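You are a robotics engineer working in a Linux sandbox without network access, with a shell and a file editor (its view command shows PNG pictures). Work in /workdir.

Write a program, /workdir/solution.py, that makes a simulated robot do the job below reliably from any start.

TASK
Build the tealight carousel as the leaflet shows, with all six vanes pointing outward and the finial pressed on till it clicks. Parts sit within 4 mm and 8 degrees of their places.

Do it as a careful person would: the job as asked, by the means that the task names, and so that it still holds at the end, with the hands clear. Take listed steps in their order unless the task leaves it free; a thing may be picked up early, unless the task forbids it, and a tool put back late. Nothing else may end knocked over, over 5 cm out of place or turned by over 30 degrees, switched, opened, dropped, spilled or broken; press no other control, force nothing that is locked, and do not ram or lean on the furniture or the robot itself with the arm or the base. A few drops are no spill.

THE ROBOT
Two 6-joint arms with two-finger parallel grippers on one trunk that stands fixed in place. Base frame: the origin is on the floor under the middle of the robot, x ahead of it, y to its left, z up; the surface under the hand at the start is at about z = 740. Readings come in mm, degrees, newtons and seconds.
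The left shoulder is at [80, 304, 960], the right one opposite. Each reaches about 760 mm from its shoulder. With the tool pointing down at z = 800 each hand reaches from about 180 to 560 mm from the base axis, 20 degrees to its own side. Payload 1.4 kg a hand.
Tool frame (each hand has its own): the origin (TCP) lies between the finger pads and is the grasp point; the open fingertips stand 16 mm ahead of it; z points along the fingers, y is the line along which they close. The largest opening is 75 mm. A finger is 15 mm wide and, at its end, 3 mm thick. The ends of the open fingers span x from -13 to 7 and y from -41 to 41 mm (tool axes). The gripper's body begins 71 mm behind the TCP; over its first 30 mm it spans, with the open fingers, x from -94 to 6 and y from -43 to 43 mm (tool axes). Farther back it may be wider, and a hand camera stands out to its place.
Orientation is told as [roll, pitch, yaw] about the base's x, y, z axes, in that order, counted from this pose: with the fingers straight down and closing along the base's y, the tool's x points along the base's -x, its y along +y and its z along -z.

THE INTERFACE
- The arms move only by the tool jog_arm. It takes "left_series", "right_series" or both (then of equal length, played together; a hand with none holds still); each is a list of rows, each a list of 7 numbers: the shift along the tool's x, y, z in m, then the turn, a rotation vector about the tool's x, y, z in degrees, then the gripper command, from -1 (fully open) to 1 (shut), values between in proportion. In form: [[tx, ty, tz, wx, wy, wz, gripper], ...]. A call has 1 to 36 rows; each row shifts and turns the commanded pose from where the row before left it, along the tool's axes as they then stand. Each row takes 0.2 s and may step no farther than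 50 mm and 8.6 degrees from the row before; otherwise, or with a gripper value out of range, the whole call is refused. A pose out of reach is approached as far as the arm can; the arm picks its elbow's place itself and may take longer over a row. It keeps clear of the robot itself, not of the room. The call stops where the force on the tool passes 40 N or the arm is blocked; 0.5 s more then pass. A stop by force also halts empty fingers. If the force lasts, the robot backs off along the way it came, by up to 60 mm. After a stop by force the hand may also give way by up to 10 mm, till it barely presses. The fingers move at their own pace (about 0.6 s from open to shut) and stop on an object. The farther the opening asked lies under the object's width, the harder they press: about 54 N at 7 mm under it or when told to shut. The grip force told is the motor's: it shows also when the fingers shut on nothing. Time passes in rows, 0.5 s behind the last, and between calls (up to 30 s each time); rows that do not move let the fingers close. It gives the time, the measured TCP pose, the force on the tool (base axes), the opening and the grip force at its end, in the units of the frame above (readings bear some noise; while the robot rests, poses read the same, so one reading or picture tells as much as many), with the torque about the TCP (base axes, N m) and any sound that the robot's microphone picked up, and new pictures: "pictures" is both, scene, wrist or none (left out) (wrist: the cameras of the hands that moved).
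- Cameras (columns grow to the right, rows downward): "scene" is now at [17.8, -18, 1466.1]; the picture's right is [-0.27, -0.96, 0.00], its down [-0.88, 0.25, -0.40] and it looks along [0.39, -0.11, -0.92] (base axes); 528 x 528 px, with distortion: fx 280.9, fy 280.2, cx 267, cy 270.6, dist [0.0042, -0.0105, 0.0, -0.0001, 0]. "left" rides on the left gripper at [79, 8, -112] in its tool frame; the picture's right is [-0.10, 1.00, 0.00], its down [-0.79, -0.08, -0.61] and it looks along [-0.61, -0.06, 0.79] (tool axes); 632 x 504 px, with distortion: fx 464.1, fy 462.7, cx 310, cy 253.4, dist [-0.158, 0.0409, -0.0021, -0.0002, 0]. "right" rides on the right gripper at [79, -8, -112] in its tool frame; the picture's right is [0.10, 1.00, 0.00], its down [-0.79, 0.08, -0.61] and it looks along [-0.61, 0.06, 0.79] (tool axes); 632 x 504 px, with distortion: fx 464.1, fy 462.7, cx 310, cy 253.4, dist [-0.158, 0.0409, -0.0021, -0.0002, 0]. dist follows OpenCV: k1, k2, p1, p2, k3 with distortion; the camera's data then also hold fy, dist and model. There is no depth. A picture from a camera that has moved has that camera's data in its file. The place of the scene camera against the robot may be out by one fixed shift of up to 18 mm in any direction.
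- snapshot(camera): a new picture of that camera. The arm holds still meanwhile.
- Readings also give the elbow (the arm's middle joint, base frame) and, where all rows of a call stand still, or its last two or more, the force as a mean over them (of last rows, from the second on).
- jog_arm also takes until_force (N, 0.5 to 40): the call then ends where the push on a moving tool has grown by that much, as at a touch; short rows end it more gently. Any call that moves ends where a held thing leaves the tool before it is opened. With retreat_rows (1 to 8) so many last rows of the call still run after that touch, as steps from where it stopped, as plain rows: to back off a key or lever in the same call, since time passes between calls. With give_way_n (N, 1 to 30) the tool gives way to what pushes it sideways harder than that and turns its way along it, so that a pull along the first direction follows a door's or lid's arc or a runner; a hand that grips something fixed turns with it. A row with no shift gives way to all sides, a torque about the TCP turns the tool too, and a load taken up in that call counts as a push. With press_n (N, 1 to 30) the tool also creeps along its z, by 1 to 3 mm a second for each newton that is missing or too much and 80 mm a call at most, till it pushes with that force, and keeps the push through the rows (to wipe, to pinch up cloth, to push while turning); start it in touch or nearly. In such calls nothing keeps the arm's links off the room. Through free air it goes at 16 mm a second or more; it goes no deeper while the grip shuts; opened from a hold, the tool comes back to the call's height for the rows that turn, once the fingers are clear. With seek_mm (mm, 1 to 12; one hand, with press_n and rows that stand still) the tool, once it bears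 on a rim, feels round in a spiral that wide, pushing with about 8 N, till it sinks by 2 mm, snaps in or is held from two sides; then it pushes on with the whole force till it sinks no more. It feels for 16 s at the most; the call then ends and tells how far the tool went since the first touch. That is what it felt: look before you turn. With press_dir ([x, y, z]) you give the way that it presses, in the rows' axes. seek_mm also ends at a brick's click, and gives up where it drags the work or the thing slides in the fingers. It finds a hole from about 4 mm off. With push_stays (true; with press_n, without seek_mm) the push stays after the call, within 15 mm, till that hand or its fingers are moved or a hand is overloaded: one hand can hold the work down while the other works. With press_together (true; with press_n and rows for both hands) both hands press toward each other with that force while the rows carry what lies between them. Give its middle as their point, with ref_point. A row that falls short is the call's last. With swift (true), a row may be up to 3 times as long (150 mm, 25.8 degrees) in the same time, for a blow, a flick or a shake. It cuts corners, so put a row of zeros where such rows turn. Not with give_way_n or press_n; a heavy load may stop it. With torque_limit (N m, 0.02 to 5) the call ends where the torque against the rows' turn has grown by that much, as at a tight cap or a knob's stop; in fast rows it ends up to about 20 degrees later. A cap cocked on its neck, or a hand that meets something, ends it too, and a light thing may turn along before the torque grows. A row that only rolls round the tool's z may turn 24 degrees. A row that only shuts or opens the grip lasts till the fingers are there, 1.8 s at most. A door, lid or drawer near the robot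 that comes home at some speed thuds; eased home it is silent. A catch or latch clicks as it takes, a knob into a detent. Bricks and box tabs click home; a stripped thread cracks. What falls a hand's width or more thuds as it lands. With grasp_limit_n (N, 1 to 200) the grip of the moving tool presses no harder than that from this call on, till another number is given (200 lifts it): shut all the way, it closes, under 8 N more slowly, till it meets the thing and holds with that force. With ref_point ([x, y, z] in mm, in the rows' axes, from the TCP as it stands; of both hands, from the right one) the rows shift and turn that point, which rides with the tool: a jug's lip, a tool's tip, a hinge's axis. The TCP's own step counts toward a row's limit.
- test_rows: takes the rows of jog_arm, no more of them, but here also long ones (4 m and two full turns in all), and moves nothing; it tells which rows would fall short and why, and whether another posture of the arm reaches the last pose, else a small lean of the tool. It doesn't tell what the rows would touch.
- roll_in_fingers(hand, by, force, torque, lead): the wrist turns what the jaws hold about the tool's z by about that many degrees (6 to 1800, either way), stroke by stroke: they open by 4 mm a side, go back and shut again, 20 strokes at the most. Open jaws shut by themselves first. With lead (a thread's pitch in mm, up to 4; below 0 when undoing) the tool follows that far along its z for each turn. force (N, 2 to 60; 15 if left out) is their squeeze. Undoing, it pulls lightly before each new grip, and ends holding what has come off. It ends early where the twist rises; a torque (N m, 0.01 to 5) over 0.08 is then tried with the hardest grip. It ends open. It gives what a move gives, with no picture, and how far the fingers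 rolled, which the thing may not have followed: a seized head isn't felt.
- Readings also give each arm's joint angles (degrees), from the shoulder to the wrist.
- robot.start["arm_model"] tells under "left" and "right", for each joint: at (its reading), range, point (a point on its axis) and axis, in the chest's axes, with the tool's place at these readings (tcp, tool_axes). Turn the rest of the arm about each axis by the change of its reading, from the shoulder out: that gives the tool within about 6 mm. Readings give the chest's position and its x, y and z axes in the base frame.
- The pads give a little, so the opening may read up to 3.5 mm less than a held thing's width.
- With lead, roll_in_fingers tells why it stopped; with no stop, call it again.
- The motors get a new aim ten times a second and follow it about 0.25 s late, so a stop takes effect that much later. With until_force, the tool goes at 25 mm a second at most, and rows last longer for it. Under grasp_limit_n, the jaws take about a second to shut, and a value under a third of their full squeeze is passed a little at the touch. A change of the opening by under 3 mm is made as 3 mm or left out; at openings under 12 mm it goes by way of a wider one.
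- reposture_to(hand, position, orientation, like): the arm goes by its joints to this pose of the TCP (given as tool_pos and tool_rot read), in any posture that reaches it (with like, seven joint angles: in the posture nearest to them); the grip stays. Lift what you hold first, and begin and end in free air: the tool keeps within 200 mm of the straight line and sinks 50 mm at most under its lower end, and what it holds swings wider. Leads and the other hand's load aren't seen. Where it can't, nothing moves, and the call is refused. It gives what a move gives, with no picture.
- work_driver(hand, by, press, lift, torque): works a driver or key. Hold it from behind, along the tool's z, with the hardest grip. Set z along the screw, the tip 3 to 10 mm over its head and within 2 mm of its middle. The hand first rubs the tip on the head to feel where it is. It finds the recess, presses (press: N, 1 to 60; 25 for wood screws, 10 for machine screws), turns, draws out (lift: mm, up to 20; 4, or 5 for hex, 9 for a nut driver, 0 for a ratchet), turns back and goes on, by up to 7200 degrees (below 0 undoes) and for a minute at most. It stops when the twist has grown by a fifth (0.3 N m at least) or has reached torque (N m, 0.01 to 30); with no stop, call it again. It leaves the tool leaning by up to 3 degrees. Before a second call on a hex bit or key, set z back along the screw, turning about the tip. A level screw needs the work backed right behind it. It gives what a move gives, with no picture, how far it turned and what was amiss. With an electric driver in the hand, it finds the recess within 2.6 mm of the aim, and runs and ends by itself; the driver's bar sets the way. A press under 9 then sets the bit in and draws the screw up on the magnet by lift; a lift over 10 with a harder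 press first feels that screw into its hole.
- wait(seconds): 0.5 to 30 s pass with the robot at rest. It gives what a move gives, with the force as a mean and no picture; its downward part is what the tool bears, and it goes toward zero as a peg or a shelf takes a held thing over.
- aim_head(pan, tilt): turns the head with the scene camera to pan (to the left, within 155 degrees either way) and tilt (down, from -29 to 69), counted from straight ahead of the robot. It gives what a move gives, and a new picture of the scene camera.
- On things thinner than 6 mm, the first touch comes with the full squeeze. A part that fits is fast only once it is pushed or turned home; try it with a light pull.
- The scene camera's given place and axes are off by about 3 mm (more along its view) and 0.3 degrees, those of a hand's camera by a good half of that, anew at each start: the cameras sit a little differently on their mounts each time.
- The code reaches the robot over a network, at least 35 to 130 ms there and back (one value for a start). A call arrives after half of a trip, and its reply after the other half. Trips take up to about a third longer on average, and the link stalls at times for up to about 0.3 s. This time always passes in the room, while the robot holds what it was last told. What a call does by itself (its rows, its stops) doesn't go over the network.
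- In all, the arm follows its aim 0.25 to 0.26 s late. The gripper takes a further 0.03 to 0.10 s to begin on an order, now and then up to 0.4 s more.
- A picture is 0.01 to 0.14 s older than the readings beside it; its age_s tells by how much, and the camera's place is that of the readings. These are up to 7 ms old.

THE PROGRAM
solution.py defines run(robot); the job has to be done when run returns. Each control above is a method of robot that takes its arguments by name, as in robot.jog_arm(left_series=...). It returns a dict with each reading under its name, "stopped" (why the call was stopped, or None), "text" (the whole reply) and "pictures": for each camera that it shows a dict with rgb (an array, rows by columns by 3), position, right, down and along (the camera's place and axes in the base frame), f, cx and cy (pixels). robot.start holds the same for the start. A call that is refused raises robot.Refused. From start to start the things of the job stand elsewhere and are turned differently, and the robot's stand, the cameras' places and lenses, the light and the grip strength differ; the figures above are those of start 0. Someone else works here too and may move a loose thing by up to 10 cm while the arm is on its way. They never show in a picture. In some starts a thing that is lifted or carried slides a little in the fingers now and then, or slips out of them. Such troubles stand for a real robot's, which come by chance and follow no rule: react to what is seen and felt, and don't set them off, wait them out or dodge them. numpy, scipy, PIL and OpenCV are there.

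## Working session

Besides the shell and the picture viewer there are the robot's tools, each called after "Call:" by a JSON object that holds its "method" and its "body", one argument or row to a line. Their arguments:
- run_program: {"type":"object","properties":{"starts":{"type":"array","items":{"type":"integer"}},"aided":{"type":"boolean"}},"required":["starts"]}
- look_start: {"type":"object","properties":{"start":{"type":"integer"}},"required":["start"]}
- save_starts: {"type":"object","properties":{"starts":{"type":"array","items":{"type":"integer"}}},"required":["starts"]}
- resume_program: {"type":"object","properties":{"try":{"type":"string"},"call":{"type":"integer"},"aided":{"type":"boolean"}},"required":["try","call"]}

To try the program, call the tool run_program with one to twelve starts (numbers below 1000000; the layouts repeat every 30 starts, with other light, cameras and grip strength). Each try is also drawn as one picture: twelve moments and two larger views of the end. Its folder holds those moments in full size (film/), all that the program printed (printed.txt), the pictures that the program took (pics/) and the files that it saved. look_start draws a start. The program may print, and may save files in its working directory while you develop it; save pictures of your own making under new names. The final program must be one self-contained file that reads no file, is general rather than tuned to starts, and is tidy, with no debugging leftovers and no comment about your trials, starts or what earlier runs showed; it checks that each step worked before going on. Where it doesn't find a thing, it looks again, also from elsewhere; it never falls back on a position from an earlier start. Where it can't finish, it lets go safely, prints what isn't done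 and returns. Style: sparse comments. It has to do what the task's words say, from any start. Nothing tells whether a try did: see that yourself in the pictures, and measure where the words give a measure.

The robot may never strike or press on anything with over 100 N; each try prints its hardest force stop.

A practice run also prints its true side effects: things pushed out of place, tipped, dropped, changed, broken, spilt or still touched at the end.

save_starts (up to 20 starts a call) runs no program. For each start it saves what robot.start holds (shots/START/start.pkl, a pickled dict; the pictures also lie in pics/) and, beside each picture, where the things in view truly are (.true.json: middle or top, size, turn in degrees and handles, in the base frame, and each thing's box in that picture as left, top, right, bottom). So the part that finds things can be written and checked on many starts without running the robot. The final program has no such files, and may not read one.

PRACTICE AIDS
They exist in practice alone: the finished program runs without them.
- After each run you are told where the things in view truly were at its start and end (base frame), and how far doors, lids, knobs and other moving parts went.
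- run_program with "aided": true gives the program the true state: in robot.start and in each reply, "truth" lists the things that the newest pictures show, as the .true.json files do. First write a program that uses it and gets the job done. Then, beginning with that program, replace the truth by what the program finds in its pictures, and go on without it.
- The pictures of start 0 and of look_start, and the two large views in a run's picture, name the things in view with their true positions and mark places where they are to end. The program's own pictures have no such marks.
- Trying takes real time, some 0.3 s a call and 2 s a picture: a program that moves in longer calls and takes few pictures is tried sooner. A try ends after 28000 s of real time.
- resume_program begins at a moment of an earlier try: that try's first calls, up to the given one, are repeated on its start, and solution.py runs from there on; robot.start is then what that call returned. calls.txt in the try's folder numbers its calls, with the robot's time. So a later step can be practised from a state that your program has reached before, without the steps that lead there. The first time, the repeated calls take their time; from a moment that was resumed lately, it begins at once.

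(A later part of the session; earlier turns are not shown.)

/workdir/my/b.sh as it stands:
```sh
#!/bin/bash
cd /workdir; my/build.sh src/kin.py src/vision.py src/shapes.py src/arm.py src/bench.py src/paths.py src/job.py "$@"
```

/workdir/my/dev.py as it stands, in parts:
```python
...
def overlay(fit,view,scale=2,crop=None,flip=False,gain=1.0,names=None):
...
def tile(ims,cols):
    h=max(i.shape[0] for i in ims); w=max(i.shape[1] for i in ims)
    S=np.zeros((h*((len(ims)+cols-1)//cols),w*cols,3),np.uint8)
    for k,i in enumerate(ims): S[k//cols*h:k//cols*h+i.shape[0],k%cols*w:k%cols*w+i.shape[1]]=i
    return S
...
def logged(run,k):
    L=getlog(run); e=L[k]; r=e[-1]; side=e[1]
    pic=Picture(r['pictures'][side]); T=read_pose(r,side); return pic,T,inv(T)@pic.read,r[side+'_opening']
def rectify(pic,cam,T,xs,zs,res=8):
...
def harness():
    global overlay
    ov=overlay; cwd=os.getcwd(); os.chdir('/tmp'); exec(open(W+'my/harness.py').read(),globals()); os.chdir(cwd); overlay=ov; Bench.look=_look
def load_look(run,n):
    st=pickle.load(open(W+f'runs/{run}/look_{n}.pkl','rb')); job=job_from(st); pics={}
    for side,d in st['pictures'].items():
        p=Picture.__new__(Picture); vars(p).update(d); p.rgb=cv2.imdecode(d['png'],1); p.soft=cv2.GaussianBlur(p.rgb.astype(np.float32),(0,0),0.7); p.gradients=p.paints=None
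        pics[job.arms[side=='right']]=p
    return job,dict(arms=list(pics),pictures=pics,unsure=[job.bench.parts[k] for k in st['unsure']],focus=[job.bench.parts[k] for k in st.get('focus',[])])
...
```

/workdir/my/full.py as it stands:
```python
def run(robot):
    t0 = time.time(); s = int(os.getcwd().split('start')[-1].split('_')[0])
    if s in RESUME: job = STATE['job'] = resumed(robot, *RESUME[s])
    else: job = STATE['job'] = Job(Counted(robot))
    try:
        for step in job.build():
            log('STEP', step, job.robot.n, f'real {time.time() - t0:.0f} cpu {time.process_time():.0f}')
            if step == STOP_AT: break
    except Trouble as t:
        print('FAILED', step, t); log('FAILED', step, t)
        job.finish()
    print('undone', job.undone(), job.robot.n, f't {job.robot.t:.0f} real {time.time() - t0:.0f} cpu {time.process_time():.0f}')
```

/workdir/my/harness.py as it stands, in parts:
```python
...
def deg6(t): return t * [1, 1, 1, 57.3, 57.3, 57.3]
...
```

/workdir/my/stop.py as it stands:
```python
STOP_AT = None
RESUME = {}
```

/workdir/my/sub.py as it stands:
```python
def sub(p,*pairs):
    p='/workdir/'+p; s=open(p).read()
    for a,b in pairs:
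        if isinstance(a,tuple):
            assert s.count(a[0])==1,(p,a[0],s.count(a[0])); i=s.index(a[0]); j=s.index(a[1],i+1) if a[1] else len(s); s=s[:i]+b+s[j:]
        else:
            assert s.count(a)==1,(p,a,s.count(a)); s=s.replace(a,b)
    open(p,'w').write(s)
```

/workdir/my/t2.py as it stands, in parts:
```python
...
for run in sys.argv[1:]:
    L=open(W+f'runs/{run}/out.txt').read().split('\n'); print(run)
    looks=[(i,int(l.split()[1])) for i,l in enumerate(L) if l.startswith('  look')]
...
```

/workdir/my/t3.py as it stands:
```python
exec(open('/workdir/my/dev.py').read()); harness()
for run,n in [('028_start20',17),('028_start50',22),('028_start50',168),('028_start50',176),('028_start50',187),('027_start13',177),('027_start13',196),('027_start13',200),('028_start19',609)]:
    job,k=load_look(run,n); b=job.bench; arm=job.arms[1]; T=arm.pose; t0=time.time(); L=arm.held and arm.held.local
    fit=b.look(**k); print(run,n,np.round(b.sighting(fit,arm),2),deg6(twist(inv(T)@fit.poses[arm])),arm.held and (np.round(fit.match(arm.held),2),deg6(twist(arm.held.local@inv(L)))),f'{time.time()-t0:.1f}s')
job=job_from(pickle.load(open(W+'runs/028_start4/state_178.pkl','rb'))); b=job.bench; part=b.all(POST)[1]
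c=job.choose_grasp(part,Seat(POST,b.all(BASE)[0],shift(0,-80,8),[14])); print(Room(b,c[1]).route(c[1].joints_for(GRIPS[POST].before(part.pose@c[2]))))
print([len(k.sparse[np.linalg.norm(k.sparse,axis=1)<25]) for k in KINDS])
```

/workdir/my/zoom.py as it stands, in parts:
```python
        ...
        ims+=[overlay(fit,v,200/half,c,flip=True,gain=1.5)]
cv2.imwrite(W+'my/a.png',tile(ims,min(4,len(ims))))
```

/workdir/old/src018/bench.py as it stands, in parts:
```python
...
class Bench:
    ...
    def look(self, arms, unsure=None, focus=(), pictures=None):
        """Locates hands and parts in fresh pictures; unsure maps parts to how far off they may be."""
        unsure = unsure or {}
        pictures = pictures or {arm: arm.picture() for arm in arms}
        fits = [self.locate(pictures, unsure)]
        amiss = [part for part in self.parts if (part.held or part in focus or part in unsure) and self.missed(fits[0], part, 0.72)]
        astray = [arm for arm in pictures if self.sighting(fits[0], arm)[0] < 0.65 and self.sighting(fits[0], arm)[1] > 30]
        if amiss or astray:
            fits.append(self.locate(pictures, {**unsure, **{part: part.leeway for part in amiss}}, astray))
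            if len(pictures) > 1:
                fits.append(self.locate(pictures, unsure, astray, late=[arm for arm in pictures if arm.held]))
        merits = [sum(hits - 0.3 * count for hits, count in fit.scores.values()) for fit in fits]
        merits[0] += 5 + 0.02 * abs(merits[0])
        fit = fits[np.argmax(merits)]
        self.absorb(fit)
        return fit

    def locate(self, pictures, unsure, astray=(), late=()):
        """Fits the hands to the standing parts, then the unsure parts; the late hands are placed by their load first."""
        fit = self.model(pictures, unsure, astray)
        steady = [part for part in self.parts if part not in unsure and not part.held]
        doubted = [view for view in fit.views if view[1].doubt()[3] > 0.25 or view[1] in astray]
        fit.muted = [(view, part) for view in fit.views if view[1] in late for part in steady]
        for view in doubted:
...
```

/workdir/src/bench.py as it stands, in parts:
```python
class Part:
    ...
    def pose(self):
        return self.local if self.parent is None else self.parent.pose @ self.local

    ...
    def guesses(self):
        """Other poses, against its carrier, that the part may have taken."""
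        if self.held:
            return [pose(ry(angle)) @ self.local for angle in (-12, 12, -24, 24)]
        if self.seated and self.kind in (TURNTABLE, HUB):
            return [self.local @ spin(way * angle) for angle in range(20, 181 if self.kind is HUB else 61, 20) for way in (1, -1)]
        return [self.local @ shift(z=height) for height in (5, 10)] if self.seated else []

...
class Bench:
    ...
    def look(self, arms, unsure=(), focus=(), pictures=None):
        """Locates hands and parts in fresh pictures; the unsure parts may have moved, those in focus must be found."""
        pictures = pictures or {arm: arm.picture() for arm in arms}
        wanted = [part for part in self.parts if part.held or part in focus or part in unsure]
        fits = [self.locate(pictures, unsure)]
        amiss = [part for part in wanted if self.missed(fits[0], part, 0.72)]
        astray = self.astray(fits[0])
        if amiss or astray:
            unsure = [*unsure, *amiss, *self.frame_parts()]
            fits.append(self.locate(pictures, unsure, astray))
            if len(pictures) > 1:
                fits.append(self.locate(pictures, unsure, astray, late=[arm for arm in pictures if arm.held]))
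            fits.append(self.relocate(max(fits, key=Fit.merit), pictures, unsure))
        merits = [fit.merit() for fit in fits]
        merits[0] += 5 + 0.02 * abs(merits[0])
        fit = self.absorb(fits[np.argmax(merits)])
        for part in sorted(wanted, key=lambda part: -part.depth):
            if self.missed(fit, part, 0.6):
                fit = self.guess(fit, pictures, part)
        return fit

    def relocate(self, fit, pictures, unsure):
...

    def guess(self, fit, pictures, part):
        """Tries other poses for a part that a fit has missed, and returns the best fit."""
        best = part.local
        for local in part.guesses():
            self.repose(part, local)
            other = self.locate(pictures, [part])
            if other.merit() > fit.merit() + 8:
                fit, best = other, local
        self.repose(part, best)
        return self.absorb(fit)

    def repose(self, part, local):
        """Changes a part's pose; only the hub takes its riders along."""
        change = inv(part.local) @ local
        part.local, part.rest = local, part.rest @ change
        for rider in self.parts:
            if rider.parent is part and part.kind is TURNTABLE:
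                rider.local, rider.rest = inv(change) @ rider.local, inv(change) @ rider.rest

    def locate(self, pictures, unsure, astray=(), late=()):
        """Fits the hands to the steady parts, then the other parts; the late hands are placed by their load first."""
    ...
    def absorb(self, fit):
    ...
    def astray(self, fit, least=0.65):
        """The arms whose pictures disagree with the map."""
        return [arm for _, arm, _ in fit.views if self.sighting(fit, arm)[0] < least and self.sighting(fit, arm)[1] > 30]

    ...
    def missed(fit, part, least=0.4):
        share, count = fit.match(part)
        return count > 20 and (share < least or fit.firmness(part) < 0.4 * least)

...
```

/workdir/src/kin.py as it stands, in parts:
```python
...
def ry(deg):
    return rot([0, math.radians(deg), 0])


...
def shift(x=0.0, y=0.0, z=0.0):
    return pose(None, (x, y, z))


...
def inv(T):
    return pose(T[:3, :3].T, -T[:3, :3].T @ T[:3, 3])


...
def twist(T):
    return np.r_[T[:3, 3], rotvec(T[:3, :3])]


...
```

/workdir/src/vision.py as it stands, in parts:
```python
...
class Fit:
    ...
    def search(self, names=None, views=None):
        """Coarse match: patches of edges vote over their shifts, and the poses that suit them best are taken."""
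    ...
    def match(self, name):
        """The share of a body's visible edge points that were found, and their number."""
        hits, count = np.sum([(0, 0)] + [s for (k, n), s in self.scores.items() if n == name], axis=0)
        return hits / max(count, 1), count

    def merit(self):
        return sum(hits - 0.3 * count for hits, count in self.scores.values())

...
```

```bash
cd /workdir && cat > my/t4.py <<'E'
exec(open('/workdir/my/dev.py').read()); harness()
ims=[]
for run,n in [('028_start50',164),('027_start13',173),('028_start19',None),('028_start9',None)]:
    if n is None or not os.path.exists(W+f'runs/{run}/look_{n}.pkl'):
        L=open(W+f'runs/{run}/out.txt').read().split('STEP turntable')[1].split('\n')
        n=int([l for l in L if ' held ' in l][0].split()[1])
    job,k=load_look(run,n); b=job.bench; arm=[a for a in job.arms if a.held][0]; part=arm.held; L0=part.local
    print(run,n)
    for d in (0,4,8,12,16,20,-5):
        b.repose(part,shift(*(arm.pose[2,:3]*-d))@L0)
        fit=b.locate(k['pictures'],[part])
        print(d,np.round(fit.match(part),2),round(fit.merit()),deg6(twist(inv(arm.pose@L0)@fit.poses[arm]@inv(fit.poses[arm])@arm.pose@inv(fit.poses[arm])@fit.poses[part])))
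        if d in (0,12) and run=='028_start50': ims.append(overlay(fit,fit.views[0],1.2,flip=True))
cv2.imwrite(W+'my/a.png',tile(ims,2))
E
python3 my/t4.py
```

```text
028_start50 164
0 [  0.3 245. ] 0 [ 20.16 -28.02  -0.91 -10.04  -7.28   2.25]
4 [  0.74 115.  ] 50 [-5.43  7.13 -4.6   2.54  1.9   1.49]
8 [  0.72 112.  ] 47 [-3.65  4.28 -7.33  1.46  1.3  -0.59]
12 [  0.82 129.  ] 67 [ -1.65   1.3  -15.93   0.36   0.56  -6.49]
16 [  0.81 114.  ] 58 [ -2.32   2.31 -15.97   0.69   0.8   -5.73]
20 [  0.84 100.  ] 54 [ -5.31   6.73 -16.7    2.18   1.78  -0.97]
-5 [  0.58 142.  ] 39 [-3.25  3.7   6.15  1.39  1.29 -0.91]
027_start13 173
0 [  0.88 146.  ] 85 [-0.18  0.23  0.11  0.09  0.01  0.07]
4 [  0.88 146.  ] 85 [-0.16  0.27  0.1   0.11  0.    0.08]
8 [  0.88 146.  ] 84 [-0.15  0.3   0.09  0.12  0.    0.07]
12 [  0.88 146.  ] 85 [-0.14  0.32  0.07  0.13 -0.    0.07]
16 [  0.49 141.  ] 27 [ 6.52 12.3  -7.22  5.   -2.82  1.33]
20 [ 0.73 99.  ] 42 [ -2.45  -3.9  -19.71  -1.79   1.05   0.68]
-5 [  0.88 146.  ] 85 [-0.2   0.2   0.13  0.07  0.02  0.07]
028_start19 153
0 [  0.91 155.  ] 388 [-0.04 -0.06 -0.13  0.02 -0.01 -0.05]
4 [  0.8 153. ] 370 [ 2.37  1.64  0.33  0.61 -0.85 -1.46]
8 [  0.91 162.  ] 390 [-0.03 -0.11 -0.14 -0.01 -0.02 -0.11]
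12 [  0.77 166.  ] 371 [-4.57 -3.37 -6.46 -1.17  1.56 -1.7 ]
16 [  0.76 167.  ] 367 [-5.18 -3.83 -7.25 -1.31  1.74 -1.82]
20 [  0.52 160.  ] 327 [-17.31 -14.01 -18.03  -4.38   5.55   1.82]
-5 [  0.91 153.  ] 381 [-0.04 -0.04 -0.12  0.03 -0.01 -0.05]
028_start9 144
0 [  0.99 141.  ] 98 [-0.43 -1.96 -0.07 -0.85  0.21 -1.56]
4 [  0.99 141.  ] 98 [-0.42 -2.   -0.09 -0.87  0.21 -1.56]
8 [  0.99 141.  ] 98 [-0.41 -2.04 -0.11 -0.89  0.2  -1.58]
12 [  0.99 141.  ] 98 [-0.4  -2.09 -0.13 -0.91  0.2  -1.59]
16 [  0.57 145.  ] 40 [  2.22 -28.13 -15.9  -10.76  -0.96  -1.45]
20 [  0.51 145.  ] 30 [  0.67 -40.97 -21.97 -14.89  -0.07   1.11]
-5 [  0.99 141.  ] 98 [-0.43 -1.91 -0.05 -0.83  0.21 -1.56]
```

```bash
cd /workdir && cat > my/heldstat.py <<'E'
import re,sys,glob,collections,numpy as np
S=collections.defaultdict(list)
for f in sorted(glob.glob(f'/workdir/runs/{sys.argv[1]}*/out.txt')):
    kind=None
    for l in open(f):
        if 'GRASP' in l: kind=l.split()[1]
        m=re.search(r'held ([\d.]+)/(\d+)',l)
        if m and int(m[2])>20: S[kind,len(re.findall(r' [lr] \d+/',l))].append(float(m[1]))
for k,v in sorted(S.items()): print(k,len(v),np.percentile(v,[2,10,25,50,90]).round(2))
E
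python3 my/heldstat.py 028
```

```text
('beam', 1) 5 [0.83 0.84 0.86 0.86 0.88]
('beam', 2) 96 [0.72 0.73 0.76 0.78 0.85]
('finial', 1) 12 [0.9  0.92 0.94 0.96 0.97]
('finial', 2) 79 [0.61 0.66 0.72 0.77 0.83]
('hub', 1) 5 [0.93 0.94 0.96 0.96 0.97]
('hub', 2) 20 [0.89 0.9  0.9  0.9  0.92]
('post', 1) 10 [0.82 0.86 0.87 0.9  0.93]
('post', 2) 44 [0.8  0.83 0.86 0.88 0.94]
('tealight', 1) 23 [0.62 0.68 0.72 0.8  0.88]
('tealight', 2) 100 [0.57 0.63 0.67 0.76 0.91]
('turntable', 1) 6 [0.64 0.74 0.88 0.91 0.98]
('turntable', 2) 28 [0.75 0.85 0.87 0.9  0.93]
('vane', 1) 40 [0.71 0.74 0.78 0.82 0.91]
('vane', 2) 271 [0.7  0.75 0.78 0.82 0.91]
```

```bash
cd /workdir && cat > /tmp/e.py <<'E'
exec(open('/workdir/my/sub.py').read())
sub('src/bench.py',
("""            return [pose(ry(angle)) @ self.local for angle in (-12, 12, -24, 24)]
""","""            slid = [shift(*-drop * self.parent.pose[2, :3]) @ self.local for drop in (11, 22)]
            return slid + [pose(ry(angle)) @ self.local for angle in (-12, 12, -24, 24)]
"""),
("""        fit = self.absorb(fits[np.argmax(merits)])
        for part in sorted(wanted, key=lambda part: -part.depth):
            if self.missed(fit, part, 0.6):
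                fit = self.guess(fit, pictures, part)
        return fit
""","""        fit = fits[np.argmax(merits)]
        for arm in self.arms:
            if arm.held and (self.missed(fit, arm.held, 0.6 if len(pictures) > 1 else 0.72) or arm in self.astray(fit, 0.5)):
                fit = self.guess(fit, pictures, arm.held, unsure)
        self.absorb(fit)
        for part in sorted(wanted, key=lambda part: -part.depth):
            if not part.held and self.missed(fit, part, 0.6):
                fit = self.absorb(self.guess(fit, pictures, part))
        return fit
"""),
("def guess(self, fit, pictures, part):","def guess(self, fit, pictures, part, unsure=()):"),
("other = self.locate(pictures, [part])","other = self.locate(pictures, [part, *unsure])"),
("""        self.repose(part, best)
        return self.absorb(fit)
""","""        self.repose(part, best)
        return fit
"""))
E
python3 /tmp/e.py; sed -i "s/('028_start20',17),('028_start50',22),/('028_start20',17),('028_start50',22),('028_start50',164),/" my/t3.py; sed -i '/^job=job_from/,$d' my/t3.py; python3 my/t3.py
```

```text
028_start20 17 [   0.84 1124.  ] [ -6.45 -17.87   3.76   2.3   -1.87  -0.17] None 2.6s
028_start50 22 [  0.67 576.  ] [ 0.1   0.47  0.51 -0.08 -0.01 -0.11] None 1.2s
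028_start50 164 [0. 0.] [ 0.  0. -0. -0.  0.  0.] (array([  0.75, 109.  ]), array([6.7 , 0.26, 7.95, 1.38, 1.2 , 1.05])) 1.4s
028_start50 168 [  0.04 200.  ] [ 0.75  2.64 12.51  0.88  0.07  0.81] (array([  0.67, 563.  ]), array([ 2.35, -0.03,  2.75,  0.56, -1.49,  0.49])) 10.7s
028_start50 176 [  0.14 308.  ] [ 0.39  0.89 -0.45 -0.09 -0.37 -0.17] (array([  0.86, 561.  ]), array([0.06, 0.01, 0.12, 0.18, 0.85, 0.11])) 6.6s
028_start50 187 [  0.17 436.  ] [-0.3   0.36 -0.11 -0.54 -0.32 -0.37] (array([  0.89, 570.  ]), array([-0.02,  0.01,  0.02,  0.33,  0.2 ,  0.33])) 8.0s
027_start13 177 [0. 0.] [ 2.88  5.03  2.56  0.6  -1.28 -0.5 ] (array([  0.83, 593.  ]), array([16.37, -0.04, 11.78,  0.11, -0.05,  0.19])) 8.9s
027_start13 196 [  0.14 141.  ] [-0.17  0.12 -0.25 -0.1  -0.08 -0.01] (array([  0.87, 577.  ]), array([-0.03,  0.01, -0.04, -0.06,  0.  , -0.06])) 6.5s
027_start13 200 [  0.48 318.  ] [ 0.14  1.48 -0.49 -0.   -0.08 -0.14] None 2.5s
028_start19 609 [  0.83 689.  ] [ 1.28  1.74  1.64  1.14  0.28 -0.29] (array([  0.71, 248.  ]), array([ 0.34, -0.11, -0.02, -0.09, -0.37, -0.12])) 7.0s
```

```bash
cd /workdir && sed -i 's/for drop in (11, 22)\]/for drop in (7, 14, 21)]/' src/bench.py && python3 my/t3.py
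```

```text
028_start20 17 [   0.84 1124.  ] [ -6.45 -17.87   3.76   2.3   -1.87  -0.17] None 3.0s
028_start50 22 [  0.67 576.  ] [ 0.1   0.47  0.51 -0.08 -0.01 -0.11] None 1.3s
028_start50 164 [0. 0.] [ 0.  0.  0.  0. -0. -0.] (array([  0.83, 126.  ]), array([10.67,  0.49, 12.68,  3.72,  0.64,  4.05])) 1.7s
028_start50 168 [  0.04 200.  ] [ 0.75  2.64 12.51  0.88  0.07  0.81] (array([  0.67, 563.  ]), array([ 2.35, -0.03,  2.75,  0.56, -1.49,  0.49])) 13.0s
028_start50 176 [  0.14 308.  ] [ 0.39  0.89 -0.45 -0.09 -0.37 -0.17] (array([  0.86, 561.  ]), array([0.06, 0.01, 0.12, 0.18, 0.85, 0.11])) 8.7s
028_start50 187 [  0.17 436.  ] [-0.3   0.36 -0.11 -0.54 -0.32 -0.37] (array([  0.89, 570.  ]), array([-0.02,  0.01,  0.02,  0.33,  0.2 ,  0.33])) 9.9s
027_start13 177 [0. 0.] [ 2.09  4.49  1.83  0.29 -1.21 -0.28] (array([  0.81, 582.  ]), array([17.43, -0.04, 12.61,  0.05, -0.13,  0.16])) 10.0s
027_start13 196 [  0.14 141.  ] [-0.17  0.12 -0.25 -0.1  -0.08 -0.01] (array([  0.87, 577.  ]), array([-0.03,  0.01, -0.04, -0.06,  0.  , -0.06])) 7.3s
027_start13 200 [  0.48 318.  ] [ 0.14  1.48 -0.49 -0.   -0.08 -0.14] None 2.4s
028_start19 609 [  0.83 689.  ] [ 1.28  1.74  1.64  1.14  0.28 -0.29] (array([  0.71, 248.  ]), array([ 0.34, -0.11, -0.02, -0.09, -0.37, -0.12])) 6.2s
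```

```bash
cd /workdir && my/b.sh my/harness.py my/stop.py my/full.py; cp -r src old/src029
```

```text
(no output)
```

Call:
{"method": "run_program", "body": {
  "starts": [3,5,6,8,10,11,12,14,64,22],
  "aided": true
}}

```text
start 3: the program ran to its end; ended at 1715 s after 638 calls; force stops 0; side effects: none; picture: runs/029_start3/film.png
truly, at the start (base frame, mm): carousel base middle [460.0, -205.0, 763.0], turned -90.0 degrees; tree turntable middle [480.0, 125.0, 871.0], turned -90.0 degrees; tealight middle [320.0, -40.0, 757.0], turned -90.0 degrees; tealight middle [320.0, 32.0, 757.0], turned -90.0 degrees; tealight middle [392.0, -40.0, 757.0], turned -90.0 degrees; tealight middle [392.0, 32.0, 757.0], turned -90.0 degrees; turned post middle [325.0, 105.0, 836.0], turned -90.0 degrees; turned post middle [325.0, 165.0, 836.0], turned -90.0 degrees; top beam middle [585.0, -465.0, 765.0], turned -90.0 degrees; spoked hub middle [510.0, -10.0, 767.0], turned -80.0 degrees; fan vane middle [347.0, -385.0, 769.0], turned 0.0 degrees; fan vane middle [347.0, -465.0, 769.0], turned 0.0 degrees; fan vane middle [347.0, -545.0, 769.0], turned 0.0 degrees; fan vane middle [472.0, -385.0, 769.0], turned 0.0 degrees; fan vane middle [472.0, -465.0, 769.0], turned 0.0 degrees; fan vane middle [472.0, -545.0, 769.0], turned 0.0 degrees
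truly, at the end (base frame, mm): carousel base middle [460.0, -205.0, 763.0], turned -90.0 degrees; tree turntable middle [460.0, -205.0, 876.0], turned -96.0 degrees; tealight middle [526.0, -150.0, 779.0], turned -109.0 degrees; tealight middle [393.0, -150.0, 779.0], turned -122.0 degrees; tealight middle [526.0, -260.0, 779.0], turned -119.0 degrees; tealight middle [394.0, -261.0, 779.0], turned -118.0 degrees; turned post middle [460.0, -285.0, 841.0], turned -137.0 degrees; turned post middle [460.0, -125.0, 841.0], turned -128.0 degrees; top beam middle [460.0, -205.0, 917.0], turned -90.0 degrees; spoked hub middle [460.0, -205.0, 967.0], turned -29.0 degrees; fan vane middle [461.0, -278.0, 967.0], turned -89.0 degrees; fan vane middle [523.0, -241.0, 967.0], turned -29.0 degrees; fan vane middle [522.0, -168.0, 967.0], turned 31.0 degrees; fan vane middle [459.0, -133.0, 967.0], turned 91.0 degrees; fan vane middle [397.0, -170.0, 967.0], turned 151.0 degrees; fan vane middle [398.0, -242.0, 967.0], turned -149.0 degrees
TROUBLE 112 the tealight is not where it was
TROUBLE 261 the hand doesn't get to the beam
VERIFY 638 [ 1.13  0.09 -0.  ] -0.653765002225839 [] [] beam [ 460. -205.] -90.0 hub [ 460. -205.] -29.0 turn [ 460. -205.] -96.0
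undone [] 638 t 1715 real 2416 cpu 435

start 5: the program ran to its end; ended at 1898 s after 721 calls; force stops 0; side effects: none; picture: runs/029_start5/film.png
truly, at the start (base frame, mm): carousel base middle [463.0, -201.0, 763.0], turned -90.0 degrees; tree turntable middle [485.0, 129.0, 871.0], turned -90.0 degrees; tealight middle [324.0, -36.0, 757.0], turned -90.0 degrees; tealight middle [324.0, 36.0, 757.0], turned -90.0 degrees; tealight middle [396.0, -36.0, 757.0], turned -90.0 degrees; tealight middle [396.0, 36.0, 757.0], turned -90.0 degrees; turned post middle [330.0, 109.0, 836.0], turned -90.0 degrees; turned post middle [330.0, 169.0, 836.0], turned -90.0 degrees; top beam middle [587.0, -462.0, 765.0], turned -90.0 degrees; spoked hub middle [514.0, -6.0, 767.0], turned -80.0 degrees; fan vane middle [349.0, -381.0, 769.0], turned 0.0 degrees; fan vane middle [349.0, -461.0, 769.0], turned 0.0 degrees; fan vane middle [348.0, -541.0, 769.0], turned 0.0 degrees; fan vane middle [474.0, -381.0, 769.0], turned 0.0 degrees; fan vane middle [474.0, -461.0, 769.0], turned 0.0 degrees; fan vane middle [473.0, -541.0, 769.0], turned 0.0 degrees
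truly, at the end (base frame, mm): carousel base middle [464.0, -201.0, 763.0], turned -90.0 degrees; tree turntable middle [463.0, -202.0, 876.0], turned -99.0 degrees; tealight middle [397.0, -145.0, 779.0], turned -112.0 degrees; tealight middle [397.0, -256.0, 779.0], turned -98.0 degrees; tealight middle [529.0, -145.0, 779.0], turned -109.0 degrees; tealight middle [528.0, -258.0, 779.0], turned -123.0 degrees; turned post middle [463.0, -281.0, 841.0], turned -147.0 degrees; turned post middle [464.0, -121.0, 841.0], turned -128.0 degrees; top beam middle [464.0, -201.0, 917.0], turned -90.0 degrees; spoked hub middle [464.0, -202.0, 967.0], turned -30.0 degrees; fan vane middle [464.0, -274.0, 967.0], turned -90.0 degrees; fan vane middle [526.0, -238.0, 967.0], turned -30.0 degrees; fan vane middle [527.0, -166.0, 967.0], turned 30.0 degrees; fan vane middle [464.0, -129.0, 967.0], turned 90.0 degrees; fan vane middle [401.0, -165.0, 967.0], turned 150.0 degrees; fan vane middle [401.0, -238.0, 967.0], turned -150.0 degrees
TROUBLE 261 the hand doesn't get to the beam
TROUBLE 274 the hand doesn't get to the beam
TROUBLE 288 the beam's seat is out of reach
TROUBLE 308 the beam has left its seat
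TROUBLE 319 the hand doesn't get to the beam
VERIFY 721 [0.12 0.42 0.  ] -0.3187194789523744 [] [] beam [ 464. -201.] -90.0 hub [ 464. -202.] -30.0 turn [ 463. -202.] -99.0
undone [] 721 t 1898 real 2533 cpu 418

start 6: the program ran to its end; ended at 1966 s after 738 calls; force stops 0; side effects: none; picture: runs/029_start6/film.png
truly, at the start (base frame, mm): carousel base middle [460.0, -205.0, 763.0], turned -90.0 degrees; tree turntable middle [480.0, 125.0, 871.0], turned -90.0 degrees; tealight middle [320.0, -40.0, 757.0], turned -90.0 degrees; tealight middle [320.0, 32.0, 757.0], turned -90.0 degrees; tealight middle [392.0, -40.0, 757.0], turned -90.0 degrees; tealight middle [392.0, 32.0, 757.0], turned -90.0 degrees; turned post middle [325.0, 105.0, 836.0], turned -90.0 degrees; turned post middle [325.0, 165.0, 836.0], turned -90.0 degrees; top beam middle [585.0, -465.0, 765.0], turned -90.0 degrees; spoked hub middle [510.0, -10.0, 767.0], turned -80.0 degrees; fan vane middle [346.0, -385.0, 769.0], turned 0.0 degrees; fan vane middle [346.0, -465.0, 769.0], turned 0.0 degrees; fan vane middle [346.0, -545.0, 769.0], turned 0.0 degrees; fan vane middle [471.0, -385.0, 769.0], turned 0.0 degrees; fan vane middle [471.0, -465.0, 769.0], turned 0.0 degrees; fan vane middle [471.0, -545.0, 769.0], turned 0.0 degrees
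truly, at the end (base frame, mm): carousel base middle [460.0, -205.0, 763.0], turned -90.0 degrees; tree turntable middle [460.0, -206.0, 876.0], turned -92.0 degrees; tealight middle [394.0, -149.0, 779.0], turned -103.0 degrees; tealight middle [394.0, -261.0, 779.0], turned -102.0 degrees; tealight middle [527.0, -150.0, 779.0], turned -82.0 degrees; tealight middle [527.0, -262.0, 779.0], turned -127.0 degrees; turned post middle [460.0, -285.0, 841.0], turned -141.0 degrees; turned post middle [460.0, -126.0, 841.0], turned -131.0 degrees; top beam middle [460.0, -206.0, 917.0], turned -90.0 degrees; spoked hub middle [460.0, -206.0, 967.0], turned -30.0 degrees; fan vane middle [460.0, -278.0, 967.0], turned -90.0 degrees; fan vane middle [522.0, -242.0, 967.0], turned -30.0 degrees; fan vane middle [523.0, -170.0, 967.0], turned 30.0 degrees; fan vane middle [460.0, -133.0, 967.0], turned 90.0 degrees; fan vane middle [397.0, -170.0, 967.0], turned 150.0 degrees; fan vane middle [397.0, -242.0, 967.0], turned -150.0 degrees
TROUBLE 86 the tealight is not where it was
TROUBLE 375 the beam doesn't go in
VERIFY 738 [1.52 0.2  0.  ] -0.11970230253248815 [] [] beam [ 460. -206.] -90.0 hub [ 460. -206.] -30.0 turn [ 460. -206.] -92.0
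undone [] 738 t 1966 real 2898 cpu 500

start 8: the program ran to its end; ended at 1384 s after 560 calls; force stops 0; side effects: none; picture: runs/029_start8/film.png
truly, at the start (base frame, mm): carousel base middle [460.0, -205.0, 763.0], turned -90.0 degrees; tree turntable middle [480.0, 125.0, 871.0], turned -90.0 degrees; tealight middle [320.0, -40.0, 757.0], turned -90.0 degrees; tealight middle [320.0, 32.0, 757.0], turned -90.0 degrees; tealight middle [392.0, -40.0, 757.0], turned -90.0 degrees; tealight middle [392.0, 32.0, 757.0], turned -90.0 degrees; turned post middle [325.0, 105.0, 836.0], turned -90.0 degrees; turned post middle [325.0, 165.0, 836.0], turned -90.0 degrees; top beam middle [585.0, -465.0, 765.0], turned -90.0 degrees; spoked hub middle [510.0, -10.0, 767.0], turned -80.0 degrees; fan vane middle [347.0, -385.0, 769.0], turned 0.0 degrees; fan vane middle [347.0, -465.0, 769.0], turned 0.0 degrees; fan vane middle [347.0, -545.0, 769.0], turned 0.0 degrees; fan vane middle [472.0, -385.0, 769.0], turned 0.0 degrees; fan vane middle [472.0, -465.0, 769.0], turned 0.0 degrees; fan vane middle [472.0, -545.0, 769.0], turned 0.0 degrees
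truly, at the end (base frame, mm): carousel base middle [460.0, -205.0, 763.0], turned -90.0 degrees; tree turntable middle [460.0, -205.0, 876.0], turned -94.0 degrees; tealight middle [393.0, -262.0, 779.0], turned -120.0 degrees; tealight middle [394.0, -149.0, 779.0], turned -61.0 degrees; tealight middle [526.0, -262.0, 779.0], turned -121.0 degrees; tealight middle [525.0, -149.0, 779.0], turned -125.0 degrees; turned post middle [460.0, -285.0, 841.0], turned -143.0 degrees; turned post middle [460.0, -125.0, 841.0], turned -130.0 degrees; top beam middle [460.0, -205.0, 917.0], turned -90.0 degrees; spoked hub middle [460.0, -205.0, 967.0], turned 38.0 degrees; fan vane middle [347.0, -385.0, 769.0], turned 0.0 degrees; fan vane middle [528.0, -233.0, 967.0], turned -22.0 degrees; fan vane middle [347.0, -545.0, 769.0], turned 0.0 degrees; fan vane middle [393.0, -178.0, 967.0], turned 158.0 degrees; fan vane middle [403.0, -250.0, 966.0], turned -142.0 degrees; fan vane middle [470.0, -277.0, 966.0], turned -82.0 degrees
TROUBLE 508 the hand doesn't get to the vane
TROUBLE 554 the hand doesn't get to the vane
TROUBLE 556 the right arm finds no way
TROUBLE 557 the right arm finds no way
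TROUBLE 558 the right arm finds no way
TROUBLE 559 the right arm finds no way
TROUBLE 560 the right arm finds no way
FAILED vanes the right arm finds no way
undone ['vane: 4 of 6 in place', 'finial: 0 of 1 in place'] 560 t 1384 real 1764 cpu 290

start 10: the program ran to its end; ended at 1860 s after 725 calls; force stops 0; side effects: none; picture: runs/029_start10/film.png
truly, at the start (base frame, mm): carousel base middle [460.0, -205.0, 763.0], turned -90.0 degrees; tree turntable middle [480.0, 125.0, 871.0], turned -90.0 degrees; tealight middle [320.0, -40.0, 757.0], turned -90.0 degrees; tealight middle [320.0, 32.0, 757.0], turned -90.0 degrees; tealight middle [392.0, -40.0, 757.0], turned -90.0 degrees; tealight middle [392.0, 32.0, 757.0], turned -90.0 degrees; turned post middle [325.0, 105.0, 836.0], turned -90.0 degrees; turned post middle [325.0, 165.0, 836.0], turned -90.0 degrees; top beam middle [585.0, -465.0, 765.0], turned -90.0 degrees; spoked hub middle [510.0, -10.0, 767.0], turned -80.0 degrees; fan vane middle [347.0, -385.0, 769.0], turned 0.0 degrees; fan vane middle [347.0, -465.0, 769.0], turned 0.0 degrees; fan vane middle [347.0, -545.0, 769.0], turned 0.0 degrees; fan vane middle [472.0, -385.0, 769.0], turned 0.0 degrees; fan vane middle [472.0, -465.0, 769.0], turned 0.0 degrees; fan vane middle [472.0, -545.0, 769.0], turned 0.0 degrees
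truly, at the end (base frame, mm): carousel base middle [460.0, -205.0, 763.0], turned -90.0 degrees; tree turntable middle [460.0, -205.0, 876.0], turned -95.0 degrees; tealight middle [395.0, -261.0, 779.0], turned -126.0 degrees; tealight middle [395.0, -149.0, 779.0], turned -97.0 degrees; tealight middle [527.0, -149.0, 779.0], turned -97.0 degrees; tealight middle [526.0, -261.0, 779.0], turned -136.0 degrees; turned post middle [460.0, -285.0, 841.0], turned -144.0 degrees; turned post middle [460.0, -125.0, 841.0], turned -127.0 degrees; top beam middle [461.0, -205.0, 917.0], turned -90.0 degrees; spoked hub middle [460.0, -205.0, 967.0], turned -31.0 degrees; fan vane middle [458.0, -277.0, 967.0], turned -91.0 degrees; fan vane middle [522.0, -243.0, 967.0], turned -31.0 degrees; fan vane middle [524.0, -170.0, 967.0], turned 29.0 degrees; fan vane middle [462.0, -132.0, 967.0], turned 89.0 degrees; fan vane middle [398.0, -167.0, 967.0], turned 149.0 degrees; fan vane middle [396.0, -240.0, 967.0], turned -151.0 degrees
VERIFY 725 [ 1.05 -0.06 -0.  ] 1.5238228685068975 [] [] beam [ 461. -205.] -90.0 hub [ 460. -205.] -31.0 turn [ 460. -205.] -95.0
undone [] 725 t 1860 real 2524 cpu 435

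start 11: the program ran to its end; ended at 1434 s after 580 calls; force stops 0; side effects: none; picture: runs/029_start11/film.png
truly, at the start (base frame, mm): carousel base middle [460.0, -205.0, 763.0], turned -90.0 degrees; tree turntable middle [480.0, 125.0, 871.0], turned -90.0 degrees; tealight middle [320.0, -40.0, 757.0], turned -90.0 degrees; tealight middle [320.0, 32.0, 757.0], turned -90.0 degrees; tealight middle [392.0, -40.0, 757.0], turned -90.0 degrees; tealight middle [392.0, 32.0, 757.0], turned -90.0 degrees; turned post middle [325.0, 105.0, 836.0], turned -90.0 degrees; turned post middle [325.0, 165.0, 836.0], turned -90.0 degrees; top beam middle [585.0, -465.0, 765.0], turned -90.0 degrees; spoked hub middle [510.0, -10.0, 767.0], turned -80.0 degrees; fan vane middle [347.0, -385.0, 769.0], turned 0.0 degrees; fan vane middle [347.0, -465.0, 769.0], turned 0.0 degrees; fan vane middle [347.0, -545.0, 769.0], turned 0.0 degrees; fan vane middle [472.0, -385.0, 769.0], turned 0.0 degrees; fan vane middle [472.0, -465.0, 769.0], turned 0.0 degrees; fan vane middle [472.0, -545.0, 769.0], turned 0.0 degrees
truly, at the end (base frame, mm): carousel base middle [460.0, -205.0, 763.0], turned -90.0 degrees; tree turntable middle [460.0, -205.0, 876.0], turned -92.0 degrees; tealight middle [527.0, -148.0, 779.0], turned -123.0 degrees; tealight middle [394.0, -150.0, 779.0], turned -77.0 degrees; tealight middle [527.0, -261.0, 779.0], turned -122.0 degrees; tealight middle [395.0, -260.0, 779.0], turned -125.0 degrees; turned post middle [460.0, -285.0, 841.0], turned -139.0 degrees; turned post middle [460.0, -125.0, 841.0], turned -128.0 degrees; top beam middle [460.0, -205.0, 917.0], turned -90.0 degrees; spoked hub middle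 [461.0, -205.0, 967.0], turned 98.0 degrees; fan vane middle [347.0, -385.0, 769.0], turned 0.0 degrees; fan vane middle [347.0, -465.0, 769.0], turned 0.0 degrees; fan vane middle [347.0, -545.0, 769.0], turned 0.0 degrees; fan vane middle [403.0, -250.0, 967.0], turned -142.0 degrees; fan vane middle [471.0, -277.0, 965.0], turned -82.0 degrees; fan vane middle [528.0, -232.0, 966.0], turned -22.0 degrees
TROUBLE 574 the hand doesn't get to the vane
TROUBLE 576 the right arm finds no way
TROUBLE 577 the right arm finds no way
TROUBLE 578 the right arm finds no way
TROUBLE 579 the right arm finds no way
TROUBLE 580 the right arm finds no way
FAILED vanes the right arm finds no way
undone ['vane: 3 of 6 in place', 'finial: 0 of 1 in place'] 580 t 1434 real 1848 cpu 283

start 12: the program ran to its end; ended at 2013 s after 806 calls; force stops 0; side effects: none; picture: runs/029_start12/film.png
truly, at the start (base frame, mm): carousel base middle [461.0, -165.0, 763.0], turned -91.0 degrees; tree turntable middle [485.0, 165.0, 871.0], turned -91.0 degrees; tealight middle [323.0, 2.0, 757.0], turned -91.0 degrees; tealight middle [395.0, 1.0, 757.0], turned -91.0 degrees; tealight middle [396.0, 73.0, 757.0], turned -91.0 degrees; turned post middle [330.0, 147.0, 836.0], turned -91.0 degrees; turned post middle [331.0, 207.0, 836.0], turned -91.0 degrees; top beam middle [583.0, -426.0, 765.0], turned -91.0 degrees; spoked hub middle [514.0, 30.0, 767.0], turned -81.0 degrees; fan vane middle [346.0, -343.0, 769.0], turned -1.0 degrees; fan vane middle [345.0, -423.0, 769.0], turned -1.0 degrees; fan vane middle [344.0, -503.0, 769.0], turned -1.0 degrees; fan vane middle [471.0, -345.0, 769.0], turned -1.0 degrees; fan vane middle [470.0, -425.0,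 769.0], turned -1.0 degrees; fan vane middle [469.0, -505.0, 769.0], turned -1.0 degrees; finial middle [585.0, 104.0, 764.0], turned -91.0 degrees
truly, at the end (base frame, mm): carousel base middle [462.0, -164.0, 763.0], turned -91.0 degrees; tree turntable middle [462.0, -164.0, 876.0], turned -102.0 degrees; tealight middle [527.0, -221.0, 779.0], turned -146.0 degrees; tealight middle [397.0, -108.0, 779.0], turned -75.0 degrees; tealight middle [528.0, -109.0, 779.0], turned -117.0 degrees; tealight middle [394.0, -220.0, 779.0], turned -115.0 degrees; turned post middle [461.0, -244.0, 841.0], turned -144.0 degrees; turned post middle [463.0, -84.0, 841.0], turned -114.0 degrees; top beam middle [462.0, -164.0, 917.0], turned -91.0 degrees; spoked hub middle [462.0, -164.0, 967.0], turned -31.0 degrees; fan vane middle [461.0, -237.0, 967.0], turned -91.0 degrees; fan vane middle [524.0, -202.0, 967.0], turned -31.0 degrees; fan vane middle [526.0, -129.0, 967.0], turned 29.0 degrees; fan vane middle [463.0, -91.0, 967.0], turned 89.0 degrees; fan vane middle [400.0, -127.0, 967.0], turned 149.0 degrees; fan vane middle [399.0, -199.0, 967.0], turned -151.0 degrees
TROUBLE 15 the tealight is not where it was
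VERIFY 806 [ 0.22 -0.15  0.  ] 0.471957382563744 [] [] beam [ 462. -164.] -91.0 hub [ 462. -164.] -31.0 turn [ 462. -164.] -102.0
undone [] 806 t 2013 real 2766 cpu 413

start 14: the program ran to its end; ended at 1763 s after 664 calls; force stops 0; side effects: none; picture: runs/029_start14/film.png
truly, at the start (base frame, mm): carousel base middle [473.0, -198.0, 763.0], turned -89.0 degrees; tree turntable middle [485.0, 133.0, 871.0], turned -89.0 degrees; tealight middle [329.0, -36.0, 757.0], turned -89.0 degrees; tealight middle [327.0, 36.0, 757.0], turned -89.0 degrees; tealight middle [401.0, -34.0, 757.0], turned -89.0 degrees; tealight middle [399.0, 38.0, 757.0], turned -89.0 degrees; turned post middle [331.0, 109.0, 836.0], turned -89.0 degrees; turned post middle [330.0, 169.0, 836.0], turned -89.0 degrees; top beam middle [603.0, -455.0, 765.0], turned -89.0 degrees; spoked hub middle [518.0, -2.0, 767.0], turned -79.0 degrees; fan vane middle [363.0, -380.0, 769.0], turned 1.0 degrees; fan vane middle [365.0, -460.0, 769.0], turned 1.0 degrees; fan vane middle [367.0, -540.0, 769.0], turned 1.0 degrees; fan vane middle [488.0, -377.0, 769.0], turned 1.0 degrees; fan vane middle [490.0, -457.0, 769.0], turned 1.0 degrees; fan vane middle [492.0, -537.0, 769.0], turned 1.0 degrees
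truly, at the end (base frame, mm): carousel base middle [473.0, -197.0, 763.0], turned -89.0 degrees; tree turntable middle [472.0, -198.0, 876.0], turned -94.0 degrees; tealight middle [407.0, -255.0, 779.0], turned -125.0 degrees; tealight middle [404.0, -143.0, 779.0], turned -92.0 degrees; tealight middle [540.0, -253.0, 779.0], turned -115.0 degrees; tealight middle [537.0, -141.0, 779.0], turned -103.0 degrees; turned post middle [475.0, -277.0, 841.0], turned -137.0 degrees; turned post middle [471.0, -118.0, 841.0], turned -127.0 degrees; top beam middle [473.0, -198.0, 917.0], turned -89.0 degrees; spoked hub middle [472.0, -198.0, 967.0], turned -28.0 degrees; fan vane middle [475.0, -270.0, 967.0], turned -88.0 degrees; fan vane middle [536.0, -232.0, 967.0], turned -28.0 degrees; fan vane middle [534.0, -160.0, 967.0], turned 32.0 degrees; fan vane middle [470.0, -125.0, 967.0], turned 92.0 degrees; fan vane middle [409.0, -163.0, 967.0], turned 152.0 degrees; fan vane middle [411.0, -236.0, 967.0], turned -148.0 degrees
VERIFY 664 [ 0.26  1.04 -0.  ] -0.40042881849879564 [] [] beam [ 473. -198.] -89.0 hub [ 472. -198.] -28.0 turn [ 472. -198.] -94.0
undone [] 664 t 1763 real 2618 cpu 546

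start 64: the program ran to its end; ended at 1852 s after 688 calls; force stops 0; side effects: none; picture: runs/029_start64/film.png
truly, at the start (base frame, mm): carousel base middle [464.0, -127.0, 763.0], turned -89.0 degrees; tree turntable middle [480.0, 204.0, 871.0], turned -89.0 degrees; tealight middle [322.0, 37.0, 757.0], turned -89.0 degrees; tealight middle [321.0, 109.0, 757.0], turned -89.0 degrees; tealight middle [394.0, 38.0, 757.0], turned -89.0 degrees; tealight middle [393.0, 110.0, 757.0], turned -89.0 degrees; turned post middle [325.0, 182.0, 836.0], turned -89.0 degrees; turned post middle [324.0, 242.0, 836.0], turned -89.0 degrees; top beam middle [592.0, -385.0, 765.0], turned -89.0 degrees; spoked hub middle [511.0, 69.0, 767.0], turned -79.0 degrees; fan vane middle [353.0, -308.0, 769.0], turned 1.0 degrees; fan vane middle [354.0, -388.0, 769.0], turned 1.0 degrees; fan vane middle [355.0, -468.0, 769.0], turned 1.0 degrees; fan vane middle [478.0, -306.0, 769.0], turned 1.0 degrees; fan vane middle [479.0, -386.0, 769.0], turned 1.0 degrees; fan vane middle [480.0, -466.0, 769.0], turned 1.0 degrees
truly, at the end (base frame, mm): carousel base middle [464.0, -126.0, 763.0], turned -89.0 degrees; tree turntable middle [464.0, -126.0, 876.0], turned 176.0 degrees; tealight middle [530.0, -182.0, 779.0], turned -124.0 degrees; tealight middle [397.0, -72.0, 779.0], turned -100.0 degrees; tealight middle [399.0, -183.0, 779.0], turned -112.0 degrees; tealight middle [530.0, -69.0, 779.0], turned -108.0 degrees; turned post middle [465.0, -206.0, 841.0], turned -139.0 degrees; turned post middle [463.0, -46.0, 841.0], turned -110.0 degrees; top beam middle [464.0, -126.0, 917.0], turned -89.0 degrees; spoked hub middle [465.0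, -126.0, 967.0], turned -29.0 degrees; fan vane middle [527.0, -88.0, 967.0], turned 31.0 degrees; fan vane middle [528.0, -161.0, 967.0], turned -29.0 degrees; fan vane middle [466.0, -198.0, 967.0], turned -89.0 degrees; fan vane middle [463.0, -53.0, 967.0], turned 91.0 degrees; fan vane middle [401.0, -91.0, 967.0], turned 151.0 degrees; fan vane middle [402.0, -163.0, 967.0], turned -149.0 degrees
VERIFY 688 [ 0.04 -0.4  -0.  ] -0.2398982507253038 [] [] beam [ 464. -126.] -89.0 hub [ 465. -126.] -29.0 turn [ 464. -126.] 176.0
undone [] 688 t 1852 real 2630 cpu 547

start 22: the program ran to its end; ended at 1950 s after 749 calls; force stops 0; side effects: none; picture: runs/029_start22/film.png
truly, at the start (base frame, mm): carousel base middle [516.0, -165.0, 763.0], turned -90.0 degrees; tree turntable middle [533.0, 165.0, 871.0], turned -90.0 degrees; tealight middle [375.0, -1.0, 757.0], turned -90.0 degrees; tealight middle [374.0, 71.0, 757.0], turned -90.0 degrees; tealight middle [447.0, -1.0, 757.0], turned -90.0 degrees; tealight middle [446.0, 71.0, 757.0], turned -90.0 degrees; turned post middle [378.0, 144.0, 836.0], turned -90.0 degrees; turned post middle [378.0, 204.0, 836.0], turned -90.0 degrees; top beam middle [643.0, -424.0, 765.0], turned -90.0 degrees; spoked hub middle [564.0, 30.0, 767.0], turned -80.0 degrees; fan vane middle [404.0, -346.0, 769.0], turned 0.0 degrees; fan vane middle [405.0, -426.0, 769.0], turned 0.0 degrees; fan vane middle [405.0, -506.0, 769.0], turned 0.0 degrees; fan vane middle [529.0, -345.0, 769.0], turned 0.0 degrees; fan vane middle [530.0, -425.0, 769.0], turned 0.0 degrees; fan vane middle [530.0, -505.0, 769.0], turned 0.0 degrees
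truly, at the end (base frame, mm): carousel base middle [516.0, -165.0, 763.0], turned -90.0 degrees; tree turntable middle [517.0, -165.0, 876.0], turned -94.0 degrees; tealight middle [452.0, -221.0, 779.0], turned -120.0 degrees; tealight middle [583.0, -109.0, 779.0], turned -120.0 degrees; tealight middle [583.0, -220.0, 779.0], turned -118.0 degrees; tealight middle [451.0, -109.0, 779.0], turned -109.0 degrees; turned post middle [517.0, -245.0, 841.0], turned -136.0 degrees; turned post middle [516.0, -85.0, 841.0], turned -125.0 degrees; top beam middle [517.0, -165.0, 917.0], turned -90.0 degrees; spoked hub middle [517.0, -165.0, 967.0], turned -30.0 degrees; fan vane middle [580.0, -201.0, 967.0], turned -30.0 degrees; fan vane middle [454.0, -201.0, 967.0], turned -150.0 degrees; fan vane middle [580.0, -128.0, 967.0], turned 30.0 degrees; fan vane middle [517.0, -92.0, 967.0], turned 90.0 degrees; fan vane middle [454.0, -128.0, 967.0], turned 150.0 degrees; fan vane middle [517.0, -237.0, 967.0], turned -90.0 degrees
AGAIN 586 ['vane'] 1 -198.15215246189317
VERIFY 749 [ 0.36 -0.75 -0.  ] 0.4893139330725944 [] [] beam [ 517. -165.] -90.0 hub [ 517. -165.] -30.0 turn [ 517. -165.] -94.0
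undone [] 749 t 1950 real 2552 cpu 423
```

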